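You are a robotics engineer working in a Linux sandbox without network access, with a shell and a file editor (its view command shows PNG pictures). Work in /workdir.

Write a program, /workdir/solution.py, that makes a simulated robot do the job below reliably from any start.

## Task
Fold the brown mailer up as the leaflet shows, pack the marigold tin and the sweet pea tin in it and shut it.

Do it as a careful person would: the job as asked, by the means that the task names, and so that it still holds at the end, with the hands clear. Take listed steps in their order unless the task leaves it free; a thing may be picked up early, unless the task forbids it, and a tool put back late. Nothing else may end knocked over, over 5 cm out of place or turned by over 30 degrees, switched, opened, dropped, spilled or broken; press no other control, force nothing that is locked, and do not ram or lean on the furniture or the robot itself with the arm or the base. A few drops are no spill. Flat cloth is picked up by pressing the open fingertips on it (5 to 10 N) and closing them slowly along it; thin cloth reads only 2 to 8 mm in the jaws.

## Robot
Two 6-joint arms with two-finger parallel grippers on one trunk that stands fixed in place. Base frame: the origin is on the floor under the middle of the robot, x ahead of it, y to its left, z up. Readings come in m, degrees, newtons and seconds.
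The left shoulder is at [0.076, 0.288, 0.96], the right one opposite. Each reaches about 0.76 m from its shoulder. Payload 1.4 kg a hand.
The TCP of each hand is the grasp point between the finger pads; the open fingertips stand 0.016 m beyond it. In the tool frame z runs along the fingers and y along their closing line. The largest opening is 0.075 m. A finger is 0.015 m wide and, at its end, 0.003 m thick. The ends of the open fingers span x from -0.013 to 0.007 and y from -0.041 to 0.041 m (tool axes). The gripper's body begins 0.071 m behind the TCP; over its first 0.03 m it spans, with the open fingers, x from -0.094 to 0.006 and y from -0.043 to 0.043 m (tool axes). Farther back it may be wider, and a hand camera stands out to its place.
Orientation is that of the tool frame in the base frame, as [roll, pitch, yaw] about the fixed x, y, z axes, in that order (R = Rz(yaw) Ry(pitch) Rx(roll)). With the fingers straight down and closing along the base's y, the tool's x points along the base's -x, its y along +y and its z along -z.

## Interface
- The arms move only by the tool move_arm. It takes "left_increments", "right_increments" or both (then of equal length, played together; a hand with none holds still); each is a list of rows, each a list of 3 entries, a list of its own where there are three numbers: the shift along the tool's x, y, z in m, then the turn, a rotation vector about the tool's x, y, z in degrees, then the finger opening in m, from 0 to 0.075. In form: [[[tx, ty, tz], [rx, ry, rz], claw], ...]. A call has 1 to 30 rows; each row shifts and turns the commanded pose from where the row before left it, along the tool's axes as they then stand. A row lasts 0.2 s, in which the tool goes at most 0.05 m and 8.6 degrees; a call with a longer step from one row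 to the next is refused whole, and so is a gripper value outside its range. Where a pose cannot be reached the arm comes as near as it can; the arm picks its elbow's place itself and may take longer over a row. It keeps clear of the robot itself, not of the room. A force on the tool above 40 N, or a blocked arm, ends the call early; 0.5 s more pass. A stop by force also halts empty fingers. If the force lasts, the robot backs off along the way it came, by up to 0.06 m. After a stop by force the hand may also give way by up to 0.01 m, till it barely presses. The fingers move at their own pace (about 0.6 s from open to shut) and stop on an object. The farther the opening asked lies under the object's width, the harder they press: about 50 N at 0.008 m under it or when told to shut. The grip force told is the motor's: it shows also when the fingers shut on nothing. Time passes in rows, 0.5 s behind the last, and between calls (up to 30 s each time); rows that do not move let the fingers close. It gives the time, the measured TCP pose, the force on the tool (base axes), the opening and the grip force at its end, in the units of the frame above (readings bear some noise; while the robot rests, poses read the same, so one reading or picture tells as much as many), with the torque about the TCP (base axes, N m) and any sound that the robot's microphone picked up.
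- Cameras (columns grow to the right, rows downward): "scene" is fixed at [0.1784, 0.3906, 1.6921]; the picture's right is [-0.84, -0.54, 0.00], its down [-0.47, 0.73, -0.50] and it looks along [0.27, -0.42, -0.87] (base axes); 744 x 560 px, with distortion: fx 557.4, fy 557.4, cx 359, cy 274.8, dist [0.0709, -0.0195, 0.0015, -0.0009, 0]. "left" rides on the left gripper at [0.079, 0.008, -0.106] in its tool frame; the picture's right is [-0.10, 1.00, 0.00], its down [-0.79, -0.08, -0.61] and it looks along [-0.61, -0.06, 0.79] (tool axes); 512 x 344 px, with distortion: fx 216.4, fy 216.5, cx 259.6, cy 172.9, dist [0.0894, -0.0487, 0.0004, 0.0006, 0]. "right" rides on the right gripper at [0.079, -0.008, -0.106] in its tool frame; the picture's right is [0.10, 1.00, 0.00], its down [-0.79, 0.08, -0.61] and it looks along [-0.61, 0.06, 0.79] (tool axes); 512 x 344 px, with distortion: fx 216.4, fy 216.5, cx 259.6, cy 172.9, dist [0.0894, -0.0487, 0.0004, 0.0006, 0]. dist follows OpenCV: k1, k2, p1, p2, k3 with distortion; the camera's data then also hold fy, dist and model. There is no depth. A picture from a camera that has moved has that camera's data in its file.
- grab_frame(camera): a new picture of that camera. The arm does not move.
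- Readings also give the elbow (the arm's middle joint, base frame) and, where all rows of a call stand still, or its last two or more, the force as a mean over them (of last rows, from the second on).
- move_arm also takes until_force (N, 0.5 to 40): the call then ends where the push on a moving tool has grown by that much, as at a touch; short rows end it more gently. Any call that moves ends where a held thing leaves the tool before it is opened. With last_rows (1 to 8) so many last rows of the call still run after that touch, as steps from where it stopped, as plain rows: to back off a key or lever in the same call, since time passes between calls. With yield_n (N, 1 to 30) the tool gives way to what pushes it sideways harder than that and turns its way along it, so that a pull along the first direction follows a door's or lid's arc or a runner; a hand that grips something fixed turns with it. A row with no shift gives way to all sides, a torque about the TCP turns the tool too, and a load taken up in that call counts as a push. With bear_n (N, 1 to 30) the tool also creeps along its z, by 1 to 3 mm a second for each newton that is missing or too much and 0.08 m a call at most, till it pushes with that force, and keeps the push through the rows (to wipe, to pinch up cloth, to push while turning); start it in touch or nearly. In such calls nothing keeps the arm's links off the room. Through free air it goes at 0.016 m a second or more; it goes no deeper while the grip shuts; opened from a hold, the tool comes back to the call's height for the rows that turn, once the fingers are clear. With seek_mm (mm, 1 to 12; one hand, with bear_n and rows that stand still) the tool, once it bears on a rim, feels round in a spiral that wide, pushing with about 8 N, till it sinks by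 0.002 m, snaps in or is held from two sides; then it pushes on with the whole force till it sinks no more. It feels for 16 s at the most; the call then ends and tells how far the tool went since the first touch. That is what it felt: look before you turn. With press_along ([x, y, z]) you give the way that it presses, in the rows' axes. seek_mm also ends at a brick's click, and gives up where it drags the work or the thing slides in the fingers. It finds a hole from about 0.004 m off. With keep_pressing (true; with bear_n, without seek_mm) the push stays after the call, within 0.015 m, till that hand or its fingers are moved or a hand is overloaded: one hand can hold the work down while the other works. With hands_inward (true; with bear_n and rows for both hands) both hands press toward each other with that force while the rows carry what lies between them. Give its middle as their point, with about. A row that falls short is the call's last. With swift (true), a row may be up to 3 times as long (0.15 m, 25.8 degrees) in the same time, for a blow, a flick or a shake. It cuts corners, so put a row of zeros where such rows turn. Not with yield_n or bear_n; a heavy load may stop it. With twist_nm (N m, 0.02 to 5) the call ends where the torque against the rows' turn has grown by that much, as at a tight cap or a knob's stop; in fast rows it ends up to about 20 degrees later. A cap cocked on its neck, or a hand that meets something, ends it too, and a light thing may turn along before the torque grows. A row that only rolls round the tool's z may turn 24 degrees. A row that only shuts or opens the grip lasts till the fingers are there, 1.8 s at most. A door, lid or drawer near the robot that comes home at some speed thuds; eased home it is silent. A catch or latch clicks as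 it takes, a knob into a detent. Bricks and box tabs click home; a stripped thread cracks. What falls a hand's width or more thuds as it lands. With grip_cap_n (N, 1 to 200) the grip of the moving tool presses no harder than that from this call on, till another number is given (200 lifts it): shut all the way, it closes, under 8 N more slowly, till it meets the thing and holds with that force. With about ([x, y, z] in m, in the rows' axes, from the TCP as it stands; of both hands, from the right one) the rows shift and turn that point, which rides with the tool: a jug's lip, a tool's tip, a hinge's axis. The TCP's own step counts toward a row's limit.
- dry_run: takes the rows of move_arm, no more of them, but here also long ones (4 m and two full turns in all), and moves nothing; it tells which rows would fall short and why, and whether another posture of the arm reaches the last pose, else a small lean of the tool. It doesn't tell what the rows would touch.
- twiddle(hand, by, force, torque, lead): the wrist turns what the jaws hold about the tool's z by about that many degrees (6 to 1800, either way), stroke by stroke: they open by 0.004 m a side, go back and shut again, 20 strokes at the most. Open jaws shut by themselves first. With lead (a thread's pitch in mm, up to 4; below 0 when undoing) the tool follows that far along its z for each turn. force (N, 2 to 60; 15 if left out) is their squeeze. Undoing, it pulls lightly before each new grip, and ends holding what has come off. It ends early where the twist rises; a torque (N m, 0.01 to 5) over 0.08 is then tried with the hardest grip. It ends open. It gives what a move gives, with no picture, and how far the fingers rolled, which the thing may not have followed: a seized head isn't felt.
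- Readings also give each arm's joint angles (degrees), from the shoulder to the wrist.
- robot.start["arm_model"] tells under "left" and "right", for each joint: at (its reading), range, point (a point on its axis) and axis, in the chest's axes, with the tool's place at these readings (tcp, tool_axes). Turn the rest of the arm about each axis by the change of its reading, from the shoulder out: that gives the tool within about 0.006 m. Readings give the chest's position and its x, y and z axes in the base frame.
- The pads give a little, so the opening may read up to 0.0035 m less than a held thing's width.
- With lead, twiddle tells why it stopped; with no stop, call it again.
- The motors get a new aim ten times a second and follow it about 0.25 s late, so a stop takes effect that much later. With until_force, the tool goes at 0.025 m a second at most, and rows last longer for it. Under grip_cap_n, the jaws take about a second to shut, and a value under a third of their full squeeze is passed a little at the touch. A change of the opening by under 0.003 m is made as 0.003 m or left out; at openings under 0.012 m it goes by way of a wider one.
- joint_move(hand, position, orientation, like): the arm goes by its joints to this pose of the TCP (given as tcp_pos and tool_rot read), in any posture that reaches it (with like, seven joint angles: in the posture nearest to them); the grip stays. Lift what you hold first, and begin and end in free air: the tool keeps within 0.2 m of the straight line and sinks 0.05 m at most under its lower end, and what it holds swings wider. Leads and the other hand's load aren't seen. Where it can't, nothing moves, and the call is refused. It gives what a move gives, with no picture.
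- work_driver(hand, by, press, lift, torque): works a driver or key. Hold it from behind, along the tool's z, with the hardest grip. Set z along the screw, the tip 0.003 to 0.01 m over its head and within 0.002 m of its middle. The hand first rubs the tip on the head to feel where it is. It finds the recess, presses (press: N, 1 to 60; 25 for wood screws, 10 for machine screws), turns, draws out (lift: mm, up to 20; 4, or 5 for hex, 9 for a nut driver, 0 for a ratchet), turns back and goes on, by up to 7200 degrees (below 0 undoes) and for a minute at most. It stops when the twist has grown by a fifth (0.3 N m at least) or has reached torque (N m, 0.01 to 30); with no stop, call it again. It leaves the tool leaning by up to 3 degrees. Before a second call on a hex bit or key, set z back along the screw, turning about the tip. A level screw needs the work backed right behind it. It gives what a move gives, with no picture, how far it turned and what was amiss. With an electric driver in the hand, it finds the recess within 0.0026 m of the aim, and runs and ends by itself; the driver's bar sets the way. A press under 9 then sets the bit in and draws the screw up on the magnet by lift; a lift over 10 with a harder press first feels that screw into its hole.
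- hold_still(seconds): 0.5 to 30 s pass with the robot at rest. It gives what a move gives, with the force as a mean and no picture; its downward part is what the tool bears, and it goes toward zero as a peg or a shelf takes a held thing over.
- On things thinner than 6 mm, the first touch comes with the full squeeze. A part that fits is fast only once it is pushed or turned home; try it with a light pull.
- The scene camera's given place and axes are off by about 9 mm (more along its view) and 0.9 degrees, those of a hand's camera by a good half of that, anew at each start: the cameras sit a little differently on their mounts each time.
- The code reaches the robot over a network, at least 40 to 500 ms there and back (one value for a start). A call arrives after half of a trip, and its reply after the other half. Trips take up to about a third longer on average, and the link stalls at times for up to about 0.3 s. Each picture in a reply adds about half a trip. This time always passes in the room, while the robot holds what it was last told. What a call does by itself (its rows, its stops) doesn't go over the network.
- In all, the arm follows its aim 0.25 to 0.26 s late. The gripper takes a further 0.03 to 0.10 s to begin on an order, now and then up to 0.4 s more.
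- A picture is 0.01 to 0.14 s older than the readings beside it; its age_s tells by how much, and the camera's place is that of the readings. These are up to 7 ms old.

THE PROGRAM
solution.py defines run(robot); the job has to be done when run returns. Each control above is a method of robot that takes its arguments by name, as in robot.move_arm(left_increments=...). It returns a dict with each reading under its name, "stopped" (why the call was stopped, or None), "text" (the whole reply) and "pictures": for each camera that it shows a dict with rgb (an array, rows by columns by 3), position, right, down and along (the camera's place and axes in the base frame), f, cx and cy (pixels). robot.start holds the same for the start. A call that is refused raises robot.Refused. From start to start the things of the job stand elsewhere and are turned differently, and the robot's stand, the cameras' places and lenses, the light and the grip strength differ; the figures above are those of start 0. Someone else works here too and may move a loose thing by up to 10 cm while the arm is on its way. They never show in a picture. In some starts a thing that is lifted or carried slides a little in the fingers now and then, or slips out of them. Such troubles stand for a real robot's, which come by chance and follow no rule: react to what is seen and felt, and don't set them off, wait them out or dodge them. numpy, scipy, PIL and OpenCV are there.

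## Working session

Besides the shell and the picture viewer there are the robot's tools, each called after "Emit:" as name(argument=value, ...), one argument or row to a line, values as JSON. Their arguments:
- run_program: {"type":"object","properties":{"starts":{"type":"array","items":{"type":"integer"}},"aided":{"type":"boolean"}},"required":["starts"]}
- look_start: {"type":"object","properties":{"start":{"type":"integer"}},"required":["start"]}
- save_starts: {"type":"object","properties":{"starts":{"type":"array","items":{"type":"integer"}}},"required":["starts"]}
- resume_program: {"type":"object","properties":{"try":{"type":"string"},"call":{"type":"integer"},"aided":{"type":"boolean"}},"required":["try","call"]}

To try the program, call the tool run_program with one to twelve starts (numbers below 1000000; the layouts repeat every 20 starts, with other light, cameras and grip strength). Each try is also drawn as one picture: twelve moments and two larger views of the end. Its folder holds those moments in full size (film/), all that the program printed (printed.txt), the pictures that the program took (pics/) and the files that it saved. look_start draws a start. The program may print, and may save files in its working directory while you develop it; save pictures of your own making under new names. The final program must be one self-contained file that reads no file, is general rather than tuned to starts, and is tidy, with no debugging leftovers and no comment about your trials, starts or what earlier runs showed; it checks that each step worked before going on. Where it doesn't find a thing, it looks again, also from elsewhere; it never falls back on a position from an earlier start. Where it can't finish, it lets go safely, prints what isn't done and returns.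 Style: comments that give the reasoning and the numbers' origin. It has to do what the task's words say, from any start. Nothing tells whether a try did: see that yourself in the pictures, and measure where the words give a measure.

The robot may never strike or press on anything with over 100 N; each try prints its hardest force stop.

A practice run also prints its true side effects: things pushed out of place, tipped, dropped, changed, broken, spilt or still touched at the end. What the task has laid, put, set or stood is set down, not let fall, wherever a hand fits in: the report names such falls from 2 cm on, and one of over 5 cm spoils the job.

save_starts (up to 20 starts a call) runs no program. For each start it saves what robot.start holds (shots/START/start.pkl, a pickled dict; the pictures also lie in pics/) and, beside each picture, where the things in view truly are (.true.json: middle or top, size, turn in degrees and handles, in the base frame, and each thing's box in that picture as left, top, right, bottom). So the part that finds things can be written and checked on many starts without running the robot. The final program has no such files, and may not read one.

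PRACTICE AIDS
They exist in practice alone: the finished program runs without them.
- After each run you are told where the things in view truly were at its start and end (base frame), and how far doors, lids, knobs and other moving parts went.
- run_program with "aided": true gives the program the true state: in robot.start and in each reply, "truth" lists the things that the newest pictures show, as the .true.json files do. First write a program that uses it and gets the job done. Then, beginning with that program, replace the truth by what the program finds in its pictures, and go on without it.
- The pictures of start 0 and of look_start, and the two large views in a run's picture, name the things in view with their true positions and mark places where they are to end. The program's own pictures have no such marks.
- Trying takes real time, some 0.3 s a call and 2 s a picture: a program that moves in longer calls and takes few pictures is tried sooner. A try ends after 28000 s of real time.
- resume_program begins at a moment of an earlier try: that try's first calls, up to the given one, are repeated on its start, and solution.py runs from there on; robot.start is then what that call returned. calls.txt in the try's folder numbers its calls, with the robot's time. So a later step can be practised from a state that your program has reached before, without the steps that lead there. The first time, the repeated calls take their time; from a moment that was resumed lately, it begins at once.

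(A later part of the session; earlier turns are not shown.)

```bash
cd /workdir; cat src/l_watch.py src/e_state.py src/d_fit.py; sed -n 68,86p src/h_bench.py
```

```text
def sightings(arm, target, distances):
    """Tool poses that have the target above the fingers in the hand's picture: from all round, in all rolls."""
    camera = arm.mount @ pose(0 * Z, turn(X, 18))
    axes = np.array([turn(Z, way) @ turn(Y, 180 - slant) @ turn(Z, roll)
                     for way in range(0, 360, 30) for slant in (10, 27, 44) for roll in range(0, 360, 30)])
    return np.concatenate([pose(target - distance * axes[:, :, 2], axes) @ inverse(camera) for distance in distances])


class Watcher(Bench):
    """Takes the pictures, and keeps what is known of the box up to date."""

    def __init__(self, robot):
        super().__init__(robot)
        self.scene, self.casts = camera_pose(robot.start["pictures"]["scene"]), {}
        self.doubts = dict(scene=(15, 1.5), left=(15, 4), right=(15, 4))      # in mm and degrees, till calibrated
        self.trail = []         # where else the box may have been left on a slide
        self.locked = {}        # the folds that the latched side walls hold

    def look(self, camera):
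        picture, arm = self.robot.grab_frame(camera=camera)["pictures"][camera], self.arms.get(camera)
        if arm:     # the picture comes with a fresher reading of the arm's pose
            arm.q = arm.chain.solve(camera_pose(picture) @ inverse(arm.given_mount), arm.q)[0]
        parts = [BEAM_POINTS] + [part for each in self.arms.values() for part in each.parts(each is not arm)]
        view = View(picture, arm.pose() @ arm.mount if arm else self.scene, self.doubts[camera], parts, self.casts.get(camera))
        self.casts[camera], view.name = view.cast, camera
        view.discount(lambda spots: np.all([spots[:, 0] > self.edge, np.linalg.norm(spots[:, :2] - (350, 100), axis=1) < 650] +
                                           [thing.beside(spots) > 12 for thing in self.things.values()], 0))
        return view

    def look_at(self, target, arms=None, distances=(300, 370, 450), liking=lambda arm, poses: 0, room=35):
        """Takes a picture from the best of the poses in reach: near, liked, and not far from where the arm is."""
        choices = []
        for arm in arms or self.arms.values():
            poses = sightings(arm, target, distances)
            slack = arm.slack(poses)
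            usable = (slack > 2) & ((poses @ arm.mount)[:, 0, 3] > 150)       # further back, the beam is in the picture
            poses, slack = poses[usable], slack[usable]
            far = np.linalg.norm((poses @ arm.mount)[:, :3, 3] - target, axis=1)
            way = abs(arm.chain.rough(poses)[0] - arm.aim) @ vec(1, 1, 1, 0.5, 0.5, 0.2)
            merits = np.minimum(slack, 8) - far / 20 - way / 40 + liking(arm, poses)
            choices += [(merit, arm, T) for merit, T in zip(merits, poses)]
        rooms, stops = {arm: self.room_for(arm, 75) for arm in self.arms.values()}, 0
        for _, arm, T in sorted(choices, key=lambda choice: -choice[0]):
            if stops < 3 and rooms[arm](T[None]) > room and apply(T, HAND_CORNERS)[:, 2].min() > TABLE + 50:
                try:
                    self.travel(arm, T, 75)
                    return arm, self.look(arm.hand)
                except Trouble as trouble:
                    stops += not isinstance(trouble, NoWay)
        raise Trouble("no hand can get a view")

    def look_round(self, shape, points, views):
        """One more view of these points of the box: from where they are least hidden, and well off the views so far."""
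        target = (points.min(0) + points.max(0)) / 2

        def liking(arm, poses):
            eyes, which = np.unique(np.round((poses @ arm.mount)[:, :3, 3]), axis=0, return_inverse=True)
            shown = np.array([1 - (shape.hits(eye, points) < -1.2).any(0).mean() for eye in eyes])
            near = cdist(eyes - target, [view.camera[:3, 3] - target for view in views] + [Z], "cosine").min(1)
            return (25 * shown + np.minimum(np.degrees(np.arccos(1 - near)), 55) / 3)[which]

        return self.look_at(target, None, (260, 320, 400), liking)[1]

    def inspect(self):
        """Finds out how the box lies and is folded: as it was, or as one of the guesses has it, or in between."""
        self.angles = {**{name: 0 for guess in self.guesses for name in guess}, **self.angles}
        changes = {name: abs(angle - self.angles[name]) for guess in self.guesses[:1] for name, angle in guess.items()}
        worked = {name for name, change in changes.items() if change > 14 or change == max(changes.values())}
        states = [Shape(self.box, {**self.angles, **guess, **self.locked}) for guess in [*self.guesses, {}]]
        shown = [k for k, name in enumerate(NAMES) if name in worked or not worked]
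        points, views = states[0].points[np.isin(EDGE_PANEL[states[0].used], shown)], []
        for searches in (SEARCHES[2:], SEARCHES[1:], SEARCHES):
            for _ in range(2):
                views.append(self.look_round(states[0], points[::len(points) // 40 + 1], views))
                self.park(self.arms[views[-1].name])
            views.append(self.look("scene"))
            box = max([self.box, *self.trail], key=lambda box: Shape(box, states[0].angles).score(views))
            _, shape, fitted = max((estimate(Shape(box, state.angles), views, worked, self.locked, searches) for state in states),
                                   key=itemgetter(0))
            if agreement(shape, fitted)[0] > 0.55:
                self.box, self.angles, self.guesses, self.trail = shape.box, {**shape.angles, **self.locked}, [], []
                return
            worked, views = set(self.angles), views[-3:]
        raise Trouble("the pictures do not show how the box stands")

    def aim_at_box(self, arm):
        """A hand's own camera tells best where the box is for that hand."""
        doubt = [5, 5, 2] + [2 if name in self.angles and name not in self.locked else 1e-3 for name in HINGES]
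        shape, _, views = fit(Shape(self.box, self.angles), [self.look(arm.hand)], doubt, (16, 12, 8, 5, 3, 2, 2))
        share, count = agreement(shape, views)
        if share > 0.5:
            self.box = shape.box
        elif count > 40 and share < 0.35:
            raise Trouble("the box is not where it was")


# Ever finer searches for the box's x, y and yaw: how far each goes either way, and in what steps.
SEARCHES = [((260, 400, 180), (20, 20, 12)), ((120, 120, 40), (12, 12, 8)), ((24, 24, 8), (4, 4, 2)), ((4, 4, 2), (1, 1, 1))]
STRAY = 0.15    # what it costs a fold, in well seen edge samples, to be a degree off the expected
FIXED = np.full(3 + len(HINGES), 1e-3)


def swung(shape, views, name, changes):
    """Tries one fold at other angles; the outer panels swing along, or keep their heading."""
    children = [child for child in shape.angles if PANELS[child][0] == name and np.array_equal(PANELS[child][2], PANELS[name][2])]
    tried = [(change, {name: shape.angles[name] + change, **{child: shape.angles[child] - change for child in kept}})
             for change in changes for kept in ([[], children] if children and change else [[]])]
    shapes = [(change, Shape(shape.box, {**shape.angles, **folds})) for change, folds in tried]
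    return max(shapes, key=lambda pair: pair[1].score(views) - STRAY * abs(pair[0]))[1]


def estimate(expected, views, worked, locked, searches):
    """The state near the expected one that the views bear out best: its merit, its shape, and the views set right.

    A fit that looks far for its edges finds folds that have moved, but may also drag them to false edges. So one that
    only sets the cameras right competes with it, and the winner's folds are tried elsewhere: far off, if they were `worked`.
    """
    def fitted(shape, views, doubt, reaches):
        shape, _, views = fit(shape, views, doubt, reaches)
        return shape.score(views) - STRAY * sum(abs(shape.angles[name] - angle) for name, angle in expected.angles.items()), shape, views

    marks = thinned(card_points(expected.angles, RIMS), 20), 1
    place = narrow_down(views, lambda view: view.evidence, marks, placement(expected.box), *searches)[0]
    shape = max(expected, Shape(placed(*place), expected.angles), key=lambda shape: shape.score(views))
    free = [name for name in HINGES if name in shape.angles and name not in locked]
    doubt = [8, 8, 3] + [1e-3 if name not in free else 10 if name in worked and "top" not in name else 4 for name in HINGES]
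    still = fitted(shape, views, np.r_[doubt[:3], FIXED[3:]], (10, 7, 5, 3))
    best = max(fitted(*still[1:], doubt, (3, 2, 2)), fitted(shape, views, doubt, (10, 7, 5, 3, 2, 2)), key=itemgetter(0))
    for names, changes in ((worked, range(-48, 49, 8)), (free, range(-12, 13, 4)), (free, (-6, -3, 0, 3, 6))):
        shape = best[1]
        for name in free:
            if name in names and "top" not in name:     # the top is too narrow to tell its fold from the next
                shape = swung(shape, best[2], name, changes)
        best = max(best, fitted(shape, best[2], doubt, (5, 3, 2, 2)), key=itemgetter(0))
    return best


def agreement(shape, views):
    """The share of the edges that the views have where this state puts them, and how many could be judged."""
    clear, weight = np.hstack([shape.edges(view, 2)[3:] for view in views])
    return clear @ weight / (weight.sum() + 1), weight.sum()


NAMES = list(PANELS)
HINGES = NAMES[1:]
LABEL_CORNER = vec(-200, -110)


def panel_labels():
    """A map of the flat blank, 2 pixels to the mm, with each panel's number; -1 is no card."""
    labels = np.full((750, 800), -1, np.int32)
    for k, name in enumerate(NAMES):
        cv2.fillPoly(labels, [np.round(2 * (corners(name)[:, :2] - LABEL_CORNER)).astype(np.int32)], k)
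    return labels


LABELS = panel_labels()


def label_at(points):
    u, v = np.moveaxis(np.round(2 * (np.clip(points[..., :2], LABEL_CORNER, (199, 264)) - LABEL_CORNER)).astype(int), -1, 0)
    return LABELS[v, u]


def descends(name, hinge):
    return name is not None and (name == hinge or descends(PANELS[name][0], hinge))


def edge_samples(pitch=4):
    """Points along all edges, creases counted once: the panel, the point, the way out, and the panel next to it."""
    samples = []
    for k, name in enumerate(NAMES):
        rim = corners(name)
        sense = np.sign(np.cross(rim, np.roll(rim, -1, 0))[:, 2].sum())
        for a, b in zip(rim, np.roll(rim, -1, 0)):
            count, out = round(np.linalg.norm(b - a) / pitch), sense * np.cross(unit(b - a), Z)
            for point in a + np.outer((np.arange(count) + 0.5) / max(count, 1), b - a):
                beside = label_at(point + 2.5 * out)
                if beside < 0 or PANELS[NAMES[beside]][0] != name:
                    samples.append((k, point, out, beside))
    return map(np.array, zip(*samples))


EDGE_PANEL, EDGE_POINT, EDGE_OUT, EDGE_BESIDE = edge_samples()
MOVED_BY = np.array([[descends(name, hinge) for hinge in HINGES] for name in NAMES])[EDGE_PANEL]


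class Shape:
    """The box in one state, in the base frame."""

    def __init__(self, box, angles):
        self.box, self.angles = box, angles
        self.poses = box @ np.array(list(panel_poses(angles).values()))
        level = self.poses[:, :3, 2] @ self.poses[:, :3, 2].T > cos(20)
        self.used = (EDGE_BESIDE < 0) | ~level[EDGE_PANEL, EDGE_BESIDE]       # a flat crease or slit hardly shows
        T = self.poses[EDGE_PANEL[self.used]]
        self.points = (T[:, :3, :3] @ EDGE_POINT[self.used, :, None])[..., 0] + T[:, :3, 3]
        self.out, self.normal = (T[:, :3, :3] @ EDGE_OUT[self.used, :, None])[..., 0], T[:, :3, 2]

    def hits(self, eye, points):
        """For each panel and each ray from the eye: how far behind the ray's point it meets the panel, else nan."""
        R, origin = self.poses[:, :3, :3], self.poses[:, None, :3, 3]
        start, rays = (eye - origin) @ R, (points - eye) @ R
        reach = (CARD / 2 - start[..., 2]) / np.where(rays[..., 2] == 0, 1e-9, rays[..., 2])
        met = (reach > 0) & (label_at(start + reach[..., None] * rays) == np.arange(len(R))[:, None])
        return np.where(met, (reach - 1) * np.linalg.norm(points - eye, axis=1), np.nan)

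    def edges(self, view, reach):
        """Looks across each visible edge, up to `reach` pixels either way, for where the picture has it.

        Returns which samples these are, their pixels per mm across the edge (as a vector in the base frame),
        how many pixels further out the edge is seen, and how clearly, from 0 to 1.
        """
        eye = view.camera[:3, 3]
        at = view.pixels(self.points)
        seen = np.nonzero((read_at(view.known, at) > 0.5) & ((self.points - eye) @ view.camera[:3, 2] > 40))[0]
        seen = seen[~(self.hits(eye, self.points[seen]) < -1.2).any(0)]
        points, at, out = self.points[seen], at[seen], self.out[seen]
        rate = np.stack([view.pixels(points + 0.1 * axis) - at for axis in (X, Y, Z)], -1) / 0.1
        along = (rate @ np.cross(out, self.normal[seen])[..., None])[..., 0]
        across = along[:, ::-1] * [1, -1] / (np.linalg.norm(along, axis=1, keepdims=True) + 1e-9)
        slope = (across[:, None] @ rate)[:, 0]
        sense = np.where((slope * out).sum(1) < 0, -1, 1)[:, None]
        across, slope = across * sense, slope * sense
        at = at + across * CARD / 2 * abs((slope * self.normal[seen]).sum(1, keepdims=True))
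        beyond = points + 3 * slope / (slope ** 2).sum(1, keepdims=True)
        inner = ~np.isnan(self.hits(eye, beyond)).all(0)      # there is more card behind, so only its shade differs
        steps = np.arange(-reach - 2, reach + 2.1, 0.5)
        lines = at[:, None] + steps[:, None] * across[:, None]
        card, light, known = (read_at(image, lines) for image in (view.card, view.light, view.known))
        drop = np.where(inner[:, None], abs(light[:, 1:-5] - light[:, 5:-1]) / 0.22 * (np.minimum(card[:, :-6], card[:, 6:]) > 0),
                        (card[:, :-6] - card[:, 6:]) / 1.3) * (np.minimum(known[:, :-6], known[:, 6:]) > 0.9)
        peaks = (drop[:, 1:-1] >= drop[:, :-2]) & (drop[:, 1:-1] >= drop[:, 2:])
        offsets = steps[4:-4]
        clear = np.clip(drop[:, 1:-1], 0, 1) * peaks * (1 - 0.5 * (offsets / reach) ** 2)
        k, rows = clear.argmax(1), np.arange(len(seen))
        a, b, c = (drop[rows, k + i] for i in range(3))
        finer = np.clip(0.25 * (c - a) / np.maximum(2 * b - a - c, 1e-6), -0.25, 0.25)
        size = np.minimum(np.linalg.norm(along, axis=1) * 4 / 2.5, 1)      # samples under 2.5 pixels apart tell less
        judged = known[:, [len(steps) // 2 - 4, len(steps) // 2 + 4]].min(1) > 0.5
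        # Shades differ all over the card, so an inner edge is only told from its neighbours at close range.
        return seen, slope, offsets[k] + finer, clear[rows, k], size * judged * np.where(inner, 0.6 * (reach < 7), 1)

    def outline(self, view):
        """The pixels that the box covers."""
        mask = np.zeros(view.light.shape, np.uint8)
        for T, rim in zip(self.poses, RIMS.values()):
            points = apply(T, rim)
            points = points[(points - view.camera[:3, 3]) @ view.camera[:3, 2] > 15]
            if len(points) > 2:
                cv2.fillPoly(mask, [np.round(4 * np.clip(view.pixels(points), -3000, 3000)).astype(np.int32)], 1, shift=2)
        return mask

    def score(self, views, reach=3):
        """How well the views bear this state out: card under its outline, and edges where it has them."""
        total = 0
        for view in views:
            clear, weight = self.edges(view, reach)[3:]
            total += (weight * (clear - 0.4)).sum() + cv2.sumElems(view.evidence * self.outline(view))[0] / 25
        return total

    def rates(self, seen, slope):
        """Pixels across each edge per unit of the box's x, y and yaw and of each fold angle."""
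        points = self.points[seen]
        pivots = np.array([self.box[:3, 3]] + [apply(T, (*PANELS[name][1], CARD / 2)) for name, T in zip(HINGES, self.poses[1:])])
        axes = np.array([Z] + [T[:3, :3] @ PANELS[name][2] for name, T in zip(HINGES, self.poses[1:])])
        turns = np.radians((np.cross(axes, points[:, None] - pivots) * slope[:, None]).sum(2))
        return np.c_[slope[:, :2], turns[:, 0], turns[:, 1:] * MOVED_BY[self.used][seen]]


def fit(shape, views, doubt, reaches=(8, 5, 3, 2, 2)):
    """Draws the model's edges onto the pictures' by least squares, and lets each camera give by its own doubt.

    `doubt` says how far x, y, yaw and each fold angle may be off. Returns the new shape, the covariance of all
    that was fitted, and the views with their cameras set right.
    """
    views, count = [copy(view) for view in views], len(doubt)
    cameras, place = [view.camera for view in views], placement(shape.box)
    first = np.array([shape.angles.get(name, 0) for name in HINGES])
    prior = np.concatenate([doubt] + [view.doubt for view in views]) ** -2.0
    change = np.zeros(len(prior))
    for reach in reaches:
        normal, pull = np.diag(prior), -prior * change
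        for k, view in enumerate(views):
            seen, slope, miss, clear, weight = shape.edges(view, reach)
            rates = np.zeros((len(seen), len(prior)))
            rates[:, :count] = shape.rates(seen, slope)
            rates[:, count + 6 * k:][:, :6] = -np.c_[slope, np.radians(np.cross(shape.points[seen] - view.camera[:3, 3], slope))]
            # Neighbouring samples err alike, so each counts as good to 1.5 pixels only.
            weight = weight * np.clip(2 * clear - 0.3, 0, 1) / (1 + (2.5 * miss / reach) ** 2) / 1.5 ** 2
            normal, pull = normal + rates.T @ (weight[:, None] * rates), pull + rates.T @ (weight * miss)
        change += np.linalg.solve(normal, pull)
        shape = Shape(placed(*place + change[:3]), {name: angle for name, angle in zip(HINGES, first + change[3:count])
                                                      if name in shape.angles})
        for view, camera, six in zip(views, cameras, change[count:].reshape(-1, 6)):
            view.camera = nudge(camera, six)
    return shape, np.linalg.inv(normal), views


def search(views, image, points, place, spans, steps, signs=1):
    """Tries a pattern of points all round a place. Returns where the images that `image` draws from the views
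    are highest at the points (lowest, where the sign is negative), and the sum of each view's mean there."""
    xs, ys, yaws = (at + np.arange(-span, span + 0.1, step) for at, span, step in zip(place, spans, steps))
    images, spots = [image(view) for view in views], grid(xs, ys, TABLE)[:, :, None]
    shares = np.array([sum((read_at(image, view.pixels(spots + points @ turn(Z, yaw).T)) * signs).mean(2)
                           for view, image in zip(views, images)) for yaw in yaws])
    yaw, x, y = np.unravel_index(shares.argmax(), shares.shape)
    return vec(xs[x], ys[y], yaws[yaw]), shares.max()


        self.leeway = 0         # by how much plans may cut into their distance from the card
        self.things, self.edge = {}, 0      # whatever else stands on the table, and the x of its near edge

    def margin(self, boxes, card):
        """How far the card keeps from other things and from the robot, and its floor from the table's edge."""
        nearest = lambda points: (boxes[:, 0, :3] @ points.T).min(1, initial=1e3) + boxes[:, 0, 3]
        return np.min([room_among(self.things.values(), boxes, card), nearest(corners("floor")) - self.edge,
                       nearest(card[card[:, 2] > 50]) - 150, nearest(card.mean(0)[None]) - self.edge - 25], 0)

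    def rest_pose(self, arm):
        side = -arm.chain.sense
        return pose(vec(300, 530 * side, TABLE + 215), turn(Z, 20 * side) @ jaws(Y))

    def room_for(self, arm, gap):
        """A function that tells how clear the arm and its load keep of everything, at the worst of some poses."""
        other = arm.partner.pose()[None], arm.partner.chain.balls(arm.partner.pose()[None])
        points = np.vstack([arm_points(other[0][0], arm.partner.gap, other[1][0])] +
                           [apply(self.box, card_points({**self.angles, **guess}))
                            for guess in [{}, *self.guesses] if self.box is not None])
```

```bash
cd /workdir; cat dev/st.py; cat src/l_xsurvey.py src/e_things.py
```

```text
exec(open('/workdir/dev/vis.py').read())
def job_at(path,n,s=17):
    S=pickle.load(open((path if path[0]=='/' else rdir(path))+'/states.pkl','rb')); ck=pickle.loads(S[n]); B=Job(Fake(s))
    for h,d in ck['arms'].items(): a=B.arms[h]; a.chain.__dict__.update(d.pop('chain')); a.__dict__.update(d)
    B.__dict__.update(ck['obj']); B.things={n:thing(t) for n,t in B.things.items()}; return B
def thing(d): t=Thing.__new__(Thing); t.__dict__.update(d); return t
def events(run): return pickle.load(open(rdir(run)+'/ev.pkl','rb'))
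ints=lambda v:','.join('%.0f'%x for x in v)
def ev_views(run,k,_c={}):
    if run not in _c: _c[run]=(load(run),events(run))
    L,E=_c[run]; e=E[k]; s=int(run.split('start')[1]); A={h:Arm(Fake(s),h) for h in('left','right')}; V=[]
    things=[thing(t) for t in e['things'].values()]
    for l in L[e['first']:e['last']]:
        v=mkview(l,A,l.get('cast'),l.get('doubt')); v.name=l['cam']
        v.discount(lambda spots: np.all([spots[:,0]>e['edge'],np.linalg.norm(spots[:,:2]-(350,100),axis=1)<650]+[t.beside(spots)>12 for t in things],0)); V.append(v)
    return e,V
class Surveyor(Watcher):
    """Finds what is on the table, and measures the robot against the flat blank."""

    def __init__(self, robot):
        super().__init__(robot)
        self.packed = {}        # where in the box each tin has been seen

    def survey(self):
        for _ in range(4):
            try:
                self.find_blank()
                return self.find_things(self.measure_arms())
            except Trouble as trouble:
                print(f"Looking again: {trouble}.")
            for arm in self.arms.values():
                self.withdraw(arm)
        raise Trouble("the things on the table could not be made out")

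    def measure_arms(self):
        """Calibrates both arms and the scene camera, and returns the views. They disagree if the blank is moved meanwhile."""
        shots, touches, views = [], [], []
        for arm in self.arms.values():
            self.park(arm.partner)
            postures = [arm.chain.home]
            for distances in [(340, 420)] * 2 + [(210, 260, 340)] * 6:
                views += self.add_shot(arm, distances, postures, shots)
                self.box, misses = calibrate(shots, touches, self.box)
            if sum(shot[0] is arm and miss < 6 for shot, miss in zip(shots, misses)) < 5 or sum(np.greater(misses, 6)) > 2:
                raise Trouble("the pictures of the flat mailer do not agree with each other")
            shots = list(compress(shots, np.less(misses, 6)))
            touches.append(self.touch(arm))
            self.box = calibrate(shots, touches, self.box)[0]
        for arm in self.arms.values():
            self.park(arm)
            self.doubts[arm.hand] = (1, 0.25)
        for view in views:
            view.camera = self.box @ view.camera
        seen = self.camera_on_blank(self.look("scene"))
        if seen:
            self.scene, self.doubts["scene"] = self.box @ seen[0], (4, 0.4)
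        return views

    def find_things(self, views):
        """The table's edge, the leaflet beyond the blank, and the tins on their board."""
        x, y, _ = placement(self.box)
        views.append(self.look("scene"))
        self.edge = find_edge(views, (x, y))
        leaflet = find_leaflet(views[-1:], (x + 300, y, 0))
        if leaflet is None:
            leaflet = find_leaflet([self.look_at(vec(x + 250, y, TABLE + 60), distances=(450, 520))[1]], (x + 300, y, 0))
        if leaflet is not None:
            self.things["leaflet"] = Thing(leaflet @ pose(200 * X), vec(200, 220), 4, 280, 0.5)
        for name in TINS:
            self.seek_tin(name, views[-1:])
        a, b = (self.things[name].place[:2, 3] for name in TINS)
        self.things["board"] = Thing(placed(*(a + b) / 2, angle_of(*b - a) + 90), vec(55, 100), 0, BOARD)
        self.note_board(self.look_at(vec(*(a + b) / 2, TABLE))[1])

    def note_board(self, view):
        board = self.things.get("board")
        place = board and find_board([view], placement(board.place))
        if place is not None:
            board.place = place

    def note_tin(self, name, view, near, span):
        """Looks for a tin round a place; it stands on the board, unless it is seen off it, or in the box."""
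        foot, place = BOARD, find_tin(name, view, near, span, BOARD)
        if place is not None and "board" in self.things and self.things["board"].beside(place[:3, 3]) > 0:
            foot, place = 0, find_tin(name, view, place[:2, 3], 24, 0)
        if place is None:
            return None
        self.things[name], spot = Thing(place, vec(0, 0), TIN_RADIUS, foot + TIN_HEIGHT), apply(inverse(self.box), place[:3, 3])
        self.packed.pop(name, None)
        if (abs(spot[:2]) < (60, 33)).all():       # the inside, less a tin's radius, and 7 mm for what is seen amiss
            self.packed[name] = spot
            del self.things[name]
        return place[:3, 3]

    def seek_tin(self, name, views):
        """Finds a tin roughly in these views or in new ones from all over the table, and then from close by."""
        far = (self.look_at(vec(max(x, self.edge + 150), y, TABLE), distances=(400, 460))[1]
               for x, y in product((350, 520), (-150, -350, 100, 350)))
        for view in chain(views, far):
            near = self.note_tin(name, view, (self.edge + 250, 0), 480)
            if near is not None:
                view = self.look_at(near + 30 * Z, distances=(230, 300, 400), liking=lambda arm, poses: -20 * (poses @ arm.mount)[:, 2, 2])[1]
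                self.note_board(view)
                if self.note_tin(name, view, near[:2], 60) is not None:
                    return
            self.things.pop(name, None)
            self.packed.pop(name, None)
        raise Trouble(f"the {name} is nowhere to be seen")

    def find_blank(self):
        views = [self.look("scene")]
        for arm in self.arms.values():
            self.park(arm)
        for x, y in ((330, 150), (330, 400), (330, -150), (450, 100)):
            arm, view = self.look_at(vec(x, y, TABLE), distances=(400, 460), liking=lambda arm, poses: -poses[:, 0, 3] / 20)
            views += [view, self.look("scene")]
            self.park(arm)
            place = search(views, lambda view: view.card, FLAT, (380, 100, 0), (210, 420, 174), (21, 21, 12))[0]
            found = [self.blank_in(view, place) for view in views]
            place, share = max(found, key=lambda pair: pair[1])
            if share > 0.6:
                self.box = placed(*place)
                # Till the leaflet is found, the hands keep to this side of the blank's far end.
                self.things["leaflet"] = Thing(placed(place[0] + 500, place[1], 0), vec(300, 600), 0, 330, 0.3)
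                return
        raise Trouble("the mailer is nowhere to be seen")

    def blank_in(self, view, near):
        """Where one view has the blank, and the share of it that it shows there."""
        for spans, steps in (((64, 64, 16), (8, 8, 4)), ((9, 9, 4), (3, 3, 1))):
            near, share = search([view], lambda view: view.card, FLAT, near, spans, steps)
        return near, share

    def camera_on_blank(self, view):
        """The view's camera in the blank's frame and the covariance of that, or None if it does not show the blank."""
        place, share = self.blank_in(view, placement(self.box))
        view.camera = self.box @ inverse(placed(*place)) @ view.camera
        shape, covariance, (view,) = fit(Shape(self.box, {}), [view], FIXED, (30, 30, 24, 18, 14, 10, 7, 5, 3, 2, 2))
        agreed, count = agreement(shape, [view])
        if share > 0.25 and agreed > 0.6 and count > 50:
            return inverse(self.box) @ view.camera, covariance[-6:, -6:]
        return None

    def add_shot(self, arm, distances, postures, shots):
        """Looks at the blank in a posture that differs as much as may be from the earlier ones.
        Returns the view, if it is any good, with its camera in the blank's frame."""
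        unlike = lambda arm, poses: cdist(*(q * vec(1, 1, 1, 1, 1, 0.35) for q in (arm.chain.rough(poses)[0], postures))).min(1) / 3
        view = self.look_at(apply(self.box, 30 * Y), [arm], distances, unlike)[1]
        postures.append(arm.q)
        seen = self.camera_on_blank(view)
        if seen:
            # The joints' play adds about 1 mm and 0.3 degrees to what the picture leaves open.
            weights = np.linalg.inv(np.linalg.cholesky(seen[1] + np.diag(np.repeat((1, 0.3), 3) ** 2)))
            marks = fingertip_marks(arm.gap)
            pixels = [find_fingertip(view.picture, near) for near in project(view.picture, arm.mount, marks)]
            found = [pixel is not None for pixel in pixels]
            shots.append((arm, arm.q, seen[0], weights, marks[found], np.reshape(list(compress(pixels, found)), (-1, 2)), view.picture))
            view.camera = seen[0]
        return [view] if seen else []

    def touch(self, arm):
        """Sets the shut fingertips lightly on the card, which tells their length."""
        stroke = floor_hold(product((-110, 0, 110), (-30, 30)))
        plan = Step({}, stroke, hands=[arm.hand]).plan(self.box, self, -100)
        if not plan:
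            raise Trouble(f"the {arm.hand} hand cannot reach the mailer")
        grip = plan[1]
        grip.come()
        grip.play("near", step=20, free=True)
        arm.settle()
        grip.play([Key(CARD * Z, force=-4 * Z)], step=3)
        touch = arm, arm.q, apply(inverse(grip.chosen), apply(grip.chosen, 16 * Z) * [1, 1, 0])
        grip.play("away", step=10)
        return touch


TINS = ("marigold tin", "sweet pea tin")


def ring(radius, height, count=16):
    return np.array([(radius * cos(a), radius * sin(a), height) for a in np.arange(count) * 360 / count])


def pattern(inside, outside):
    """Points for `search`, with signs that make a perfect match come to 1 in each view."""
    count = len(inside) + len(outside)
    return np.vstack([inside, outside]), np.repeat((count / len(inside), -count / len(outside)), (len(inside), len(outside)))


def narrow_down(views, image, marks, place, *stages):
    for spans, steps in stages:
        place, share = search(views, image, marks[0], place, spans, steps, marks[1])
    return place, share


def lid_colours(name, view):
    """Pictures that are 1 on a tin's lid. The sweet pea's is purple. The marigold's is orange: redder than yellow cloth,
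    and warmer than card, though by how much depends on the exposure."""
    if name == "marigold tin":
        red = np.clip((view.redness - 0.28 * view.warmth) / 0.07, 0, 1)
        return [red * np.clip((view.warmth - level) / 0.17, 0, 1) for level in (0.4, 0.57, 0.76)]
    return [np.clip((view.redness - 0.42 * view.warmth - 0.14) / 0.12, 0, 1) * (view.warmth < 0.25) * (view.light > -1.7)]


def find_tin(name, view, near, span, foot):
    """A lid shows as a ring of colour round its white label. Returns the tin's place, or None."""
    top, found = foot + TIN_HEIGHT, []
    rough = np.vstack([ring(23, top - 2), ring(38, top - 4), ring(5, top, 4)]), np.repeat((2.25, -2.25, -5.4), (16, 16, 4))
    fine = pattern(ring(24, top - 4, 40), ring(29, top - 4, 40))
    for colour in lid_colours(name, view):
        place, share = narrow_down([view], lambda view: colour, rough, (*near, 0), ((span, span, 0), (4, 4, 1)))
        found.append((share, narrow_down([view], lambda view: colour, fine, place, ((5, 5, 0), (0.5, 0.5, 1)))[0]))
    share, place = max(found, key=itemgetter(0))
    return placed(*place) if share > 0.3 else None


def find_board(views, near):
    """The 110 x 200 mm board under the tins, by its card-coloured rim; None if that does not show."""
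    rim = lambda u, v: [(a * u, b * v, BOARD) for a, b in product(np.linspace(-1, 1, 7), repeat=2) if 1 in (abs(a), abs(b))]
    place, share = narrow_down(views, lambda view: view.card / 2, pattern(rim(48, 93), rim(66, 111)), near,
                               ((104, 104, 36), (8, 8, 6)), ((6, 6, 4), (2, 2, 2)))
    return placed(*place) if share > 0.45 else None


def find_leaflet(views, near):
    """The middle of the leaflet's foot, or None. The sheet is 434 mm wide and leans back by 30 degrees;
    its nine drawings, 138 mm apart and 88 above each other, are darker than the paper between them."""
    on_sheet = lambda spots: [((up + b) * sin(30), across + a, (up + b) * cos(30))
                              for across in (-138, 0, 138) for up in (50, 138, 226) for a, b in spots]
    marks = pattern(on_sheet(list(product((-18, 0, 18), (-14, 4)))), on_sheet([(-62, -24), (62, -24), (-62, 8), (62, 8), (50, 36)]))
    place, share = narrow_down(views, lambda view: -np.clip(view.light, -0.8, 0.6) * view.known, marks, near,
                               ((150, 210, 32), (15, 21, 8)), ((15, 18, 6), (5, 6, 2)))
    return placed(*place) if share > 0.2 else None


def find_edge(views, blank):
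    """The x of the table's near edge: the line before the blank's middle where most views change from smooth grey."""
    xs, ys = blank[0] - np.arange(80, 230, 2.0), np.arange(-350, 351, 10.0)
    best = 0, xs[0]
    for slant in np.arange(-0.06, 0.061, 0.01):
        spots, total = grid(xs, blank[1] + ys, TABLE) + np.outer(slant * ys, X), 0
        for view in views:
            light, warmth, known = (read_at(image, view.pixels(spots + vec(-4, 4, 12)[:, None, None, None] * X))
                                    for image in (view.light, view.warmth, view.known))
            step = np.minimum(abs(np.diff(light, axis=0)) + 2 * abs(np.diff(warmth, axis=0)), 0.25)
            total += ((step[0] - step[1]) * (known.min(0) > 0.9) * (abs(warmth[1]) < 0.12) * (warmth[0] < 0.35)).sum(1)
        best = max(best, (total.max(), xs[total.argmax()] + 150 * abs(slant)))
    return best[1] if best[0] > 4 else xs[0]
```

```bash
cd /workdir; cat src/b_arm.py src/a_hand.py
```

```text
JOINTS = [0, 1, 3, 4, 5, 6]     # the third of the seven readings is a dummy without range


class Chain:
    """An arm's kinematics, from the model that the robot hands over."""

    def __init__(self, start, hand):
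        model = start["arm_model"][hand]
        chest = pose(1000 * np.array(start["chest position"]), np.array(start["chest axes"]).T)
        self.home = np.array(model["at"])[JOINTS]
        self.limits = np.array(model["range"])[JOINTS] + [4, -4]      # the robot stops some degrees short
        self.points = apply(chest, 1000 * np.array(model["point"])[JOINTS])
        self.axes = np.array([unit(chest[:3, :3] @ a) for a in np.array(model["axis"])[JOINTS]])
        axes = Rotation.from_matrix(chest[:3, :3] @ np.array(model["tool_axes"]).T).as_matrix()
        self.tool = pose(apply(chest, 1000 * np.array(model["tcp"])), axes)
        T, points, axes = self.links(vec(0, 0, 0, 0, 90, 0))      # the arm stretched straight up
        self.upright = np.array(points)
        self.sense = axes[0][2]         # the left arm counts its first, fifth and sixth joint the other way round
        self.wrist = apply(inverse(T), vec(*self.upright[5, :2], self.upright[4, 2]))

    def links(self, q):
        """The tool's pose, and a point and the direction of each joint's axis."""
        R, p, points, axes = np.eye(3), np.zeros(3), [], []
        for point, axis, angle in zip(self.points, self.axes, np.moveaxis(q - self.home, -1, 0)):
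            points.append(R @ point + p)
            axes.append(R @ axis)
            R = R @ turn(axis, angle)
            p = points[-1] - R @ point
        return pose(p, R) @ self.tool, points, axes

    def forward(self, q):
        return self.links(q)[0]

    def jacobian(self, q):
        """The tool's pose, and its shift (mm) and turn (degrees) per degree of each joint."""
        T, points, axes = self.links(q)
        return T, np.vstack([np.radians(np.cross(axes, T[:3, 3] - points)).T, np.transpose(axes)])

    def rough(self, poses):
        """Joint angles for many poses at once, in closed form, and how many degrees the elbow is from straight."""
        foot, shoulder, elbow, forearm, wrist = self.upright[:5]
        R = poses[..., :3, :3]
        x, y, z = np.moveaxis(poses[..., :3, 3] + R @ self.wrist - vec(*foot[:2], shoulder[2]), -1, 0)
        heading = angle_of(x, y)
        across = R[..., 1, :] * cos(heading)[..., None] - R[..., 0, :] * sin(heading)[..., None]
        pitch = angle_of(R[..., 2, 2], R[..., 0, 2] * cos(heading) + R[..., 1, 2] * sin(heading)) % 360
        out = np.hypot(x, y) - (shoulder - foot)[0] - (wrist - forearm)[2] * sin(pitch)
        up = z - (wrist - forearm)[2] * cos(pitch)
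        a, b = np.linalg.norm(elbow - shoulder), np.linalg.norm(forearm - elbow)
        stretch = (out ** 2 + up ** 2 - a * a - b * b) / (2 * a * b)
        bend = np.degrees(np.arccos(np.clip(stretch, -1, 1)))
        q2 = angle_of(up, out) - angle_of(a + b * cos(bend), b * sin(bend))
        q3 = bend - angle_of((forearm - elbow)[2], (forearm - elbow)[0])
        side, roll = -np.degrees(np.arcsin(np.clip(across[..., 2], -1, 1))), angle_of(across[..., 1], across[..., 0])
        q = np.stack([self.sense * heading, q2, q3, pitch - q2 - q3, 90 + self.sense * side, self.sense * roll], -1)
        return q, bend - 100 * np.maximum(stretch - 1, 0)

    def balls(self, poses):
        """Middles of the balls round wrist and forearm. The wrist's motors stand out in the arm's plane, not the hand's."""
        wrist = poses[..., :3, 3] + poses[..., :3, :3] @ self.wrist
        ahead = (wrist - self.upright[0]) * [1, 1, 0]
        ahead /= np.linalg.norm(ahead, axis=-1, keepdims=True)
        pitch = angle_of(poses[..., 2, 2], (poses[..., :3, 2] * ahead).sum(-1))[..., None]
        along, outward = sin(pitch) * ahead + cos(pitch) * Z, sin(pitch) * Z - cos(pitch) * ahead
        foot, shoulder, top = self.upright[:3]
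        lift = self.rough(poses)[0][..., 1:2]
        elbow = vec(*foot[:2], shoulder[2]) + (shoulder - foot)[0] * ahead + (top - shoulder)[2] * (sin(lift) * ahead + cos(lift) * Z)
        forearm = np.linspace(wrist - 74 * along, elbow, 5)
        return np.stack([wrist + 45 * outward, wrist + 78 * outward, *forearm], -2)

    def solve(self, goal, q, limits=(-360, 360)):
        """Joint angles for a pose, and by how much they miss it (a degree counts as 3 mm)."""
        weight = vec(1, 1, 1, 3, 3, 3)
        for _ in range(50):
            T, J = self.jacobian(q)
            miss = difference(T, goal) * weight
            if np.linalg.norm(miss) < 0.02:
                break
            J = J * weight[:, None]
            step = np.linalg.solve(J.T @ J + 0.005 * np.eye(6), J.T @ miss)
            q = np.clip(q + step * min(1, 20 / abs(step).max()), *limits)
        return q, np.linalg.norm(miss)


def halt_in(reply):
    """Why a move has ended early, if it has."""
    return reply["stopped"] or next((text for key, text in reply.items() if "out of reach" in key), None)


class Arm:
    """One arm, moved by where its fingers truly are.

    Each joint is a spring behind a dead band of friction. So the command leads every joint by that
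    dead band in the way it has to go, and further by the wind-up that a wanted push takes.
    """

    STIFFNESS = np.radians(vec(80, 80, 80, 10, 10, 10))     # N m per degree: read torque over lag

    def __init__(self, robot, hand):
        self.robot, self.hand = robot, hand
        self.chain = Chain(robot.start, hand)
        self.offset = np.zeros(6)       # true joint angles less the read ones
        self.clicks, self.partner, self.refused = 0, None, []
        self.read(robot.start)
        self.take_command(self.told)
        self.unsure = True
        self.lead = {way: way * vec(0.2, 0.7, 0.5, 0.3, 0.35, 0.4) for way in (-1, 1)}
        self.opening = 75.0
        self.extra = 0.0
        self.load = np.zeros((0, 3))    # points of a carried thing, in the tool's frame
        self.mount = self.given_mount = inverse(self.told) @ camera_pose(robot.start["pictures"][hand])

    def read(self, reply):
        get = lambda name: np.array(reply[f"{self.hand}_{name}"], float)
        told = pose(1000 * get("tcp_pos"), Rotation.from_euler("xyz", get("tool_rot"), degrees=True).as_matrix())
        self.q = self.chain.solve(told, get("joint angles")[JOINTS])[0]      # finer than the joints' readings
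        self.told = told
        self.clicks += str(reply.get("heard")).count("click")
        if any(key.startswith(self.hand) and "out of reach" in key for key in reply):
            self.refused = self.refused[-2:] + [self.q]
        self.force, self.torque = get("wrist_force"), get("torque")
        self.gap, self.grip = 1000 * float(get("opening")), float(get("grasp_force"))

    def pose(self):
        return self.chain.forward(self.q + self.offset)

    def goal(self):
        return self.chain.forward(self.aim + self.offset)

    def joints_for(self, T, near):
        q, miss = self.chain.solve(T, near + self.offset, self.chain.limits.T + self.offset)
        return q - self.offset, miss

    def slack(self, poses, push=0):
        """Degrees that the tightest joint has to spare at each pose. Nearness to the robot's beam counts alike,
        and so does nearness to a posture that the robot has refused."""
        q, bend = self.chain.rough(poses)
        q = q - self.offset
        slack = np.minimum(np.minimum(q - self.chain.limits[:, 0], self.chain.limits[:, 1] - q).min(1), (bend - 20) / 2)
        near = (slack > -10) & ((poses[:, 0, :3] @ GUARD[:, :3].T).min(1) + poses[:, 0, 3] < 260)
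        read, joints, _ = self.chain.links(q[near])
        balls, upper_arm = guard_at(read), np.linspace(joints[1], joints[2], 10)[:, :, None]
        hand = np.minimum(off_beam(balls), np.linalg.norm(balls - upper_arm, axis=-1).min(0) - 42) - GUARD[:, 3]
        # It is the command that is guarded, and for a push that is wound up by some 1.6 mm to the newton.
        slack[near] = np.minimum(slack[near], (np.minimum(hand.min(1), off_beam(joints[3]) - 55) - 5 - 1.6 * push) / 2)
        return np.min([slack] + [abs(q - refused).max(1) - 6 for refused in self.refused], 0)

    def parts(self, with_camera):
        """The arm as convex parts, as they hide things in a picture."""
        T, joints, _ = self.chain.links(self.q + self.offset)
        spine = np.vstack([np.linspace(a, b, 8) for a, b in zip(joints[:4], joints[1:5])])
        links = [np.vstack([a + 52 * SPHERE, b + 52 * SPHERE]) for a, b in zip(spine, spine[1:])]
        return links + [apply(T, part) for part in hand_parts(self.gap)[:None if with_camera else -1]]

    def balls_in(self, frame, T):
        return apply(inverse(frame), self.chain.balls(frame @ T))

    def command_for(self, q, push):
        lead = np.where(self.way > 0, self.lead[1], self.lead[-1]) * abs(self.way)
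        J = self.chain.jacobian(q)[1]
        torque = np.degrees(J[:3].T) @ push[:3] / 1000 + J[3:].T @ push[3:]
        return self.chain.forward(q + lead + torque / self.STIFFNESS)

    def orders_to(self, T, gap, force, step, swing):
        """The (command, opening) pairs that lead to a pose where the fingertips exert a force."""
        orders, last = [], self.goal()
        push = np.r_[force, np.cross(16 * T[:3, 2], force) / 1000]
        count = max(pieces(last, T, step + 0.05, swing + 0.05), int(np.linalg.norm(push - self.push) / 3))
        for k in range(1, count + 1):
            q, miss = self.joints_for(nudge(last, difference(last, T) * k / count), self.aim)
            if miss > 2:
                raise Trouble(f"the {self.hand} arm cannot reach its place")
            self.way = np.where(abs(q - self.aim) > 0.03, np.sign(q - self.aim), self.way)
            self.aim = q
            between = float(self.opening + (gap - self.opening) * k / count)
            orders.append((self.command_for(q, self.push + (push - self.push) * k / count), between))
        self.opening, self.push = float(gap), push
        return orders

    def move(self, path, opening=None, force=(0, 0, 0), step=30, swing=7, free=False, **options):
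        """Follows poses in rows of at most `step` and `swing`; `opening` and `force` may be given per pose."""
        path, before = [path] if isinstance(path, np.ndarray) else path, self.q
        openings = np.broadcast_to(self.opening if opening is None else opening, len(path))
        stations = zip(path, openings, np.broadcast_to(force, (len(path), 3)))
        self.send([order for station in stations for order in self.orders_to(*station, step, swing)], options, min(45, 1.3 * step))
        if free:
            self.learn(before)

    def move_together(self, stations):
        """Moves this arm and the other in step; each station gives a (pose, force) for either."""
        arms, rows = (self, self.partner), []
        for station in stations:
            ways = [(arm.command, arm.orders_to(T, arm.opening, force, 45, 8)[-1][0]) for arm, (T, force) in zip(arms, station)]
            count = max(pieces(*way, 20, 5) for way in ways)
            rows += [[arm.row_to(nudge(a, difference(a, b) * k / count), arm.opening) for arm, (a, b) in zip(arms, ways)]
                     for k in range(1, count + 1)]
        for k in range(0, len(rows), 30):
            reply = self.robot.move_arm(**{f"{arm.hand}_increments": list(own) for arm, own in zip(arms, zip(*rows[k:k + 30]))})
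            for arm in arms:
                arm.read(reply)
            if halt_in(reply):
                for arm in arms:
                    arm.take_command(arm.told)
                    arm.unsure = True
                raise Trouble(f"the arms stopped: {halt_in(reply)}")

    def row_to(self, T, gap):
        row, self.command = inverse(self.command) @ T, T
        return [(row[:3, 3] / 1000).tolist(), to_rotvec(row[:3, :3]).tolist(), gap / 1000]

    def posture(self, T):
        q, miss = self.joints_for(T, self.chain.rough(T)[0] - self.offset)
        if miss > 1:
            raise Trouble(f"the {self.hand} arm cannot reach its place")
        return q

    def between(self, first, last):
        """Poses along a move by the joints, which stay within their ranges on the way."""
        count = int(abs(last - first).max() / 4) + 1
        return [self.chain.forward(self.offset + q) for q in np.linspace(first, last, count + 1)[1:]]

    def travel(self, T, opening=None):
        self.move(self.between(self.aim, self.posture(T)), opening, step=45, swing=8, free=True)

    def send(self, orders, options, step=45):
        """Plays (command, opening) pairs as rows, within the 50 mm and 8.6 degrees that a row may have."""
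        for _ in range(len(orders) // 10 + 5):
            orders = [(nudge(a, difference(a, b) * k / count), gap)
                      for a, (b, gap) in zip([self.command] + [T for T, _ in orders], orders)
                      for count in [pieces(a, b, step, 8)] for k in range(1, count + 1)]
            rows = [self.row_to(*order) for order in orders[:30]]
            reply = self.robot.move_arm(**{f"{self.hand}_increments": rows}, **options)
            self.read(reply)
            halt = halt_in(reply)
            # Card that gives way between the fingers is reported as a lost thing; that is no reason to stop.
            lost = re.search(r"row (\d+).*left the tool", halt or "")
            if reply["stopped"]:
                self.partner.recover(reply)
            if halt:
                self.command, self.unsure = self.told, True
                if not lost:
                    break
            orders = orders[int(lost[1]) - 1 if lost else 30:]
            if not orders:
                return
        self.take_command(self.command)
        raise Trouble(f"the {self.hand} arm stopped: {halt}")

    def recover(self, reply):
        """A stop of the other arm also sets this one's command to where it is, which ends a push; so push anew."""
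        self.read(reply)
        wanted, self.command, self.unsure = self.command, self.told, True
        if self.push.any():
            self.send([(wanted, self.opening)], {}, 15)
        else:
            self.take_command(self.told)

    def take_command(self, T):
        self.command, self.aim = T, self.chain.solve(T, self.q)[0]
        self.way, self.push = np.zeros(6), np.zeros(6)

    def make_sure(self):
        """A stop leaves the command only roughly known; a move by the joints, in free air, sets it exactly."""
        if self.unsure:
            T = self.chain.forward(self.aim)
            angles = Rotation.from_matrix(T[:3, :3]).as_euler("xyz", degrees=True)
            self.read(self.robot.joint_move(hand=self.hand, position=(T[:3, 3] / 1000).tolist(),
                                            orientation=angles.tolist(), like=np.insert(self.aim, 2, 0).tolist()))
            self.take_command(T)
            self.unsure = False

    def learn(self, before):
        """After a move through free air, what a joint trails its command by is its dead band."""
        lag = self.chain.solve(self.command, self.q)[0] - self.q
        for k in np.nonzero((self.q - before) * self.way > 0.1)[0]:
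            self.adapt(k, 0.6 * (lag[k] - self.lead[int(self.way[k])][k]))

    def adapt(self, joint, change):
        """Friction and sag account for 1.2 degrees at most; more would mean that the hand has met something."""
        lead = self.lead[int(self.way[joint])]
        lead[joint] = np.clip(lead[joint] + change, -1.2, 1.2)

    def settle(self, tolerance=0.8):
        """In free air, leads the joints that are still off the rest of their way."""
        for _ in range(4):
            miss = difference(self.pose(), self.goal())
            if np.linalg.norm(miss[:3]) < tolerance and np.linalg.norm(miss[3:]) < tolerance / 2:
                return
            off = self.aim - self.q
            self.way = np.where(abs(off) > 0.04, np.sign(off), 0)
            self.send([(self.command_for(self.aim, self.push), self.opening)], {})
            for k in np.nonzero(self.way)[0]:
                self.adapt(k, 0.8 * (self.aim[k] - self.q[k]))


# The hand in the tool's frame, as blocks from corner to corner: body, motor with wrist, and camera on its stalk.
BLOCKS = np.array([[(-94, -43, -101), (7, 43, -71)], [(-80, -36, -205), (-8, 36, -101)],
                   [(0, -23, -122), (97, 23, -90)]], float)
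HAND_CORNERS = np.array([corner for block in BLOCKS for corner in product(*block.T)] + [(0, 0, 16)])
# A finger flares out behind its tip: how far behind, how wide toward -x, and how thick.
FLARE = np.array([(0, 18, 33, 44, 57, 65), (6, 18, 32, 44, 65, 94), (2.3, 5, 9.5, 15, 25, 25)])
# Radii of balls round the wrist's motors and up the forearm to the elbow, where the robot keeps its arms well apart.
BALLS = vec(38, 38, 48, 55, 90, 118, 128)
SPHERE = np.array([unit(p) for p in product((-1, 0, 1), repeat=3) if any(p)])
# The robot refuses moves that bring these balls (x, y, z, radius in the tool's frame) to its beam or its other wrist.
GUARD = np.array([(x, side * y, z, radius) for side in (-1, 1) for x, y, z, radius in (
    (-2, 35, 2, 20), (-34, 33, -46, 34), (-82, 50, -63, 23), (-7, 45, -53, 27), (85, 0, -124, 28), (-37, 0, -182, 40))], float)
BEAM_POINTS = np.array(list(product(np.linspace(-90, 165, 8), np.linspace(-450, 450, 22), (815, 885))))
FINGER = 2.3    # thickness of a fingertip
NOTCH = 3.2     # the jaws take no smaller step than 3 mm
WEDGE = 55      # the lowest tilt at which the hand's body still clears the table


def off_beam(points):
    """How far points are from the robot's beam, from the feet of the arms on it, and from the space over its middle."""
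    x, y, z = points[..., 0], abs(points[..., 1]), points[..., 2]
    out = np.stack([x - 155, y - 420, abs(z - 828) - 27], -1)
    beam = np.linalg.norm(np.maximum(out, 0), axis=-1) + np.minimum(out.max(-1), 0)
    return np.min([beam, np.hypot(x - 76, y - 288) - 35, np.hypot(x, y) - 90], 0)


def guard_at(poses):
    return GUARD[:, :3] @ poses[:, :3, :3].transpose(0, 2, 1) + poses[:, None, :3, 3]


def arms_apart(one, other):
    """How far the guarded hand of each arm keeps from the other's wrist; an arm is given as poses and their balls."""
    return min((np.linalg.norm(guard_at(poses)[:, :, None] - balls[:, 2], axis=-1) - GUARD[:, 3:]).min() - 52
               for (poses, _), (_, balls) in ((one, other), (other, one)))


def jaws(out, tilt=0, lean=0, spin=0):
    """Tool axes for fingers that close along `out`, leant across that line and then tilted toward `out`."""
    upright = np.c_[np.cross(out, -Z), out, -Z] @ turn(Z, spin)
    return turn(np.cross(Z, out), tilt) @ turn(out, -lean) @ upright


def hand_clearance(T, gap, points):
    """About how far the points stay from the hand. Fingertips are placed more surely, and get 6 mm for free."""
    local = (points - T[:3, 3]) @ T[:3, :3]
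    local = local[abs(local[:, 1]) < 80]
    blocks = np.maximum(BLOCKS[:, :1] - local, local - BLOCKS[:, 1:]).max(2)
    x, y, back = local[:, 0], abs(local[:, 1]) - gap / 2, 16 - local[:, 2]
    wide, thick = (np.interp(back, FLARE[0], part) for part in FLARE[1:])
    fingers = np.max([-back, back - 87, x - 7, 0.75 * (-x - wide), -y, 0.9 * (y - thick)], 0)
    fingers = np.where(fingers > 0, fingers + np.interp(back, (20, 60), (6, 0)), fingers - 3)
    return min(blocks.min(initial=37), fingers.min(initial=37))


def wrist_clearance(balls, points, table):
    """How far the points and the table stay from wrist and forearm."""
    nearest = np.linalg.norm(points[:, None] - balls, axis=2).min(0, initial=200)
    return (np.minimum(nearest, balls[:, 2] - table) - BALLS).min()


def block_points(count):
    return [np.array(list(product(*np.linspace(low, high, count).T))) for low, high in BLOCKS]


@cache
def hand_points(gap, count=5):
    """Points all over the hand, `count` along each edge of its blocks."""
    return np.vstack(block_points(count) + [(x, side * (gap / 2 + thick), 16 - back) for side in (-1, 1)
                                            for back, wide, thick in FLARE.T
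                                            for x in np.linspace(7, -wide, 2 + int(wide * count / 75))])


def arm_points(T, gap, balls):
    return np.vstack([apply(T, hand_points(gap))] + [middle + radius * SPHERE for middle, radius in zip(balls, BALLS)])


def hand_parts(gap):
    """The hand as convex parts, each given by points on it: body, motor, fingers and, last, the camera."""
    body, motor, camera = block_points(5)
    flare = np.vstack([FLARE.T, FLARE.T[-1] + 22 * X])
    fingers = [np.array([(x, side * (gap / 2 + y), 17 - back) for back, wide, thick in flare[k:k + 2]
                         for x in (8, -wide - 2) for y in (-1.5, thick + 2)]) for side in (-1, 1) for k in range(6)]
    return [body * [1, 1.1, 1], motor, *fingers, camera]
```

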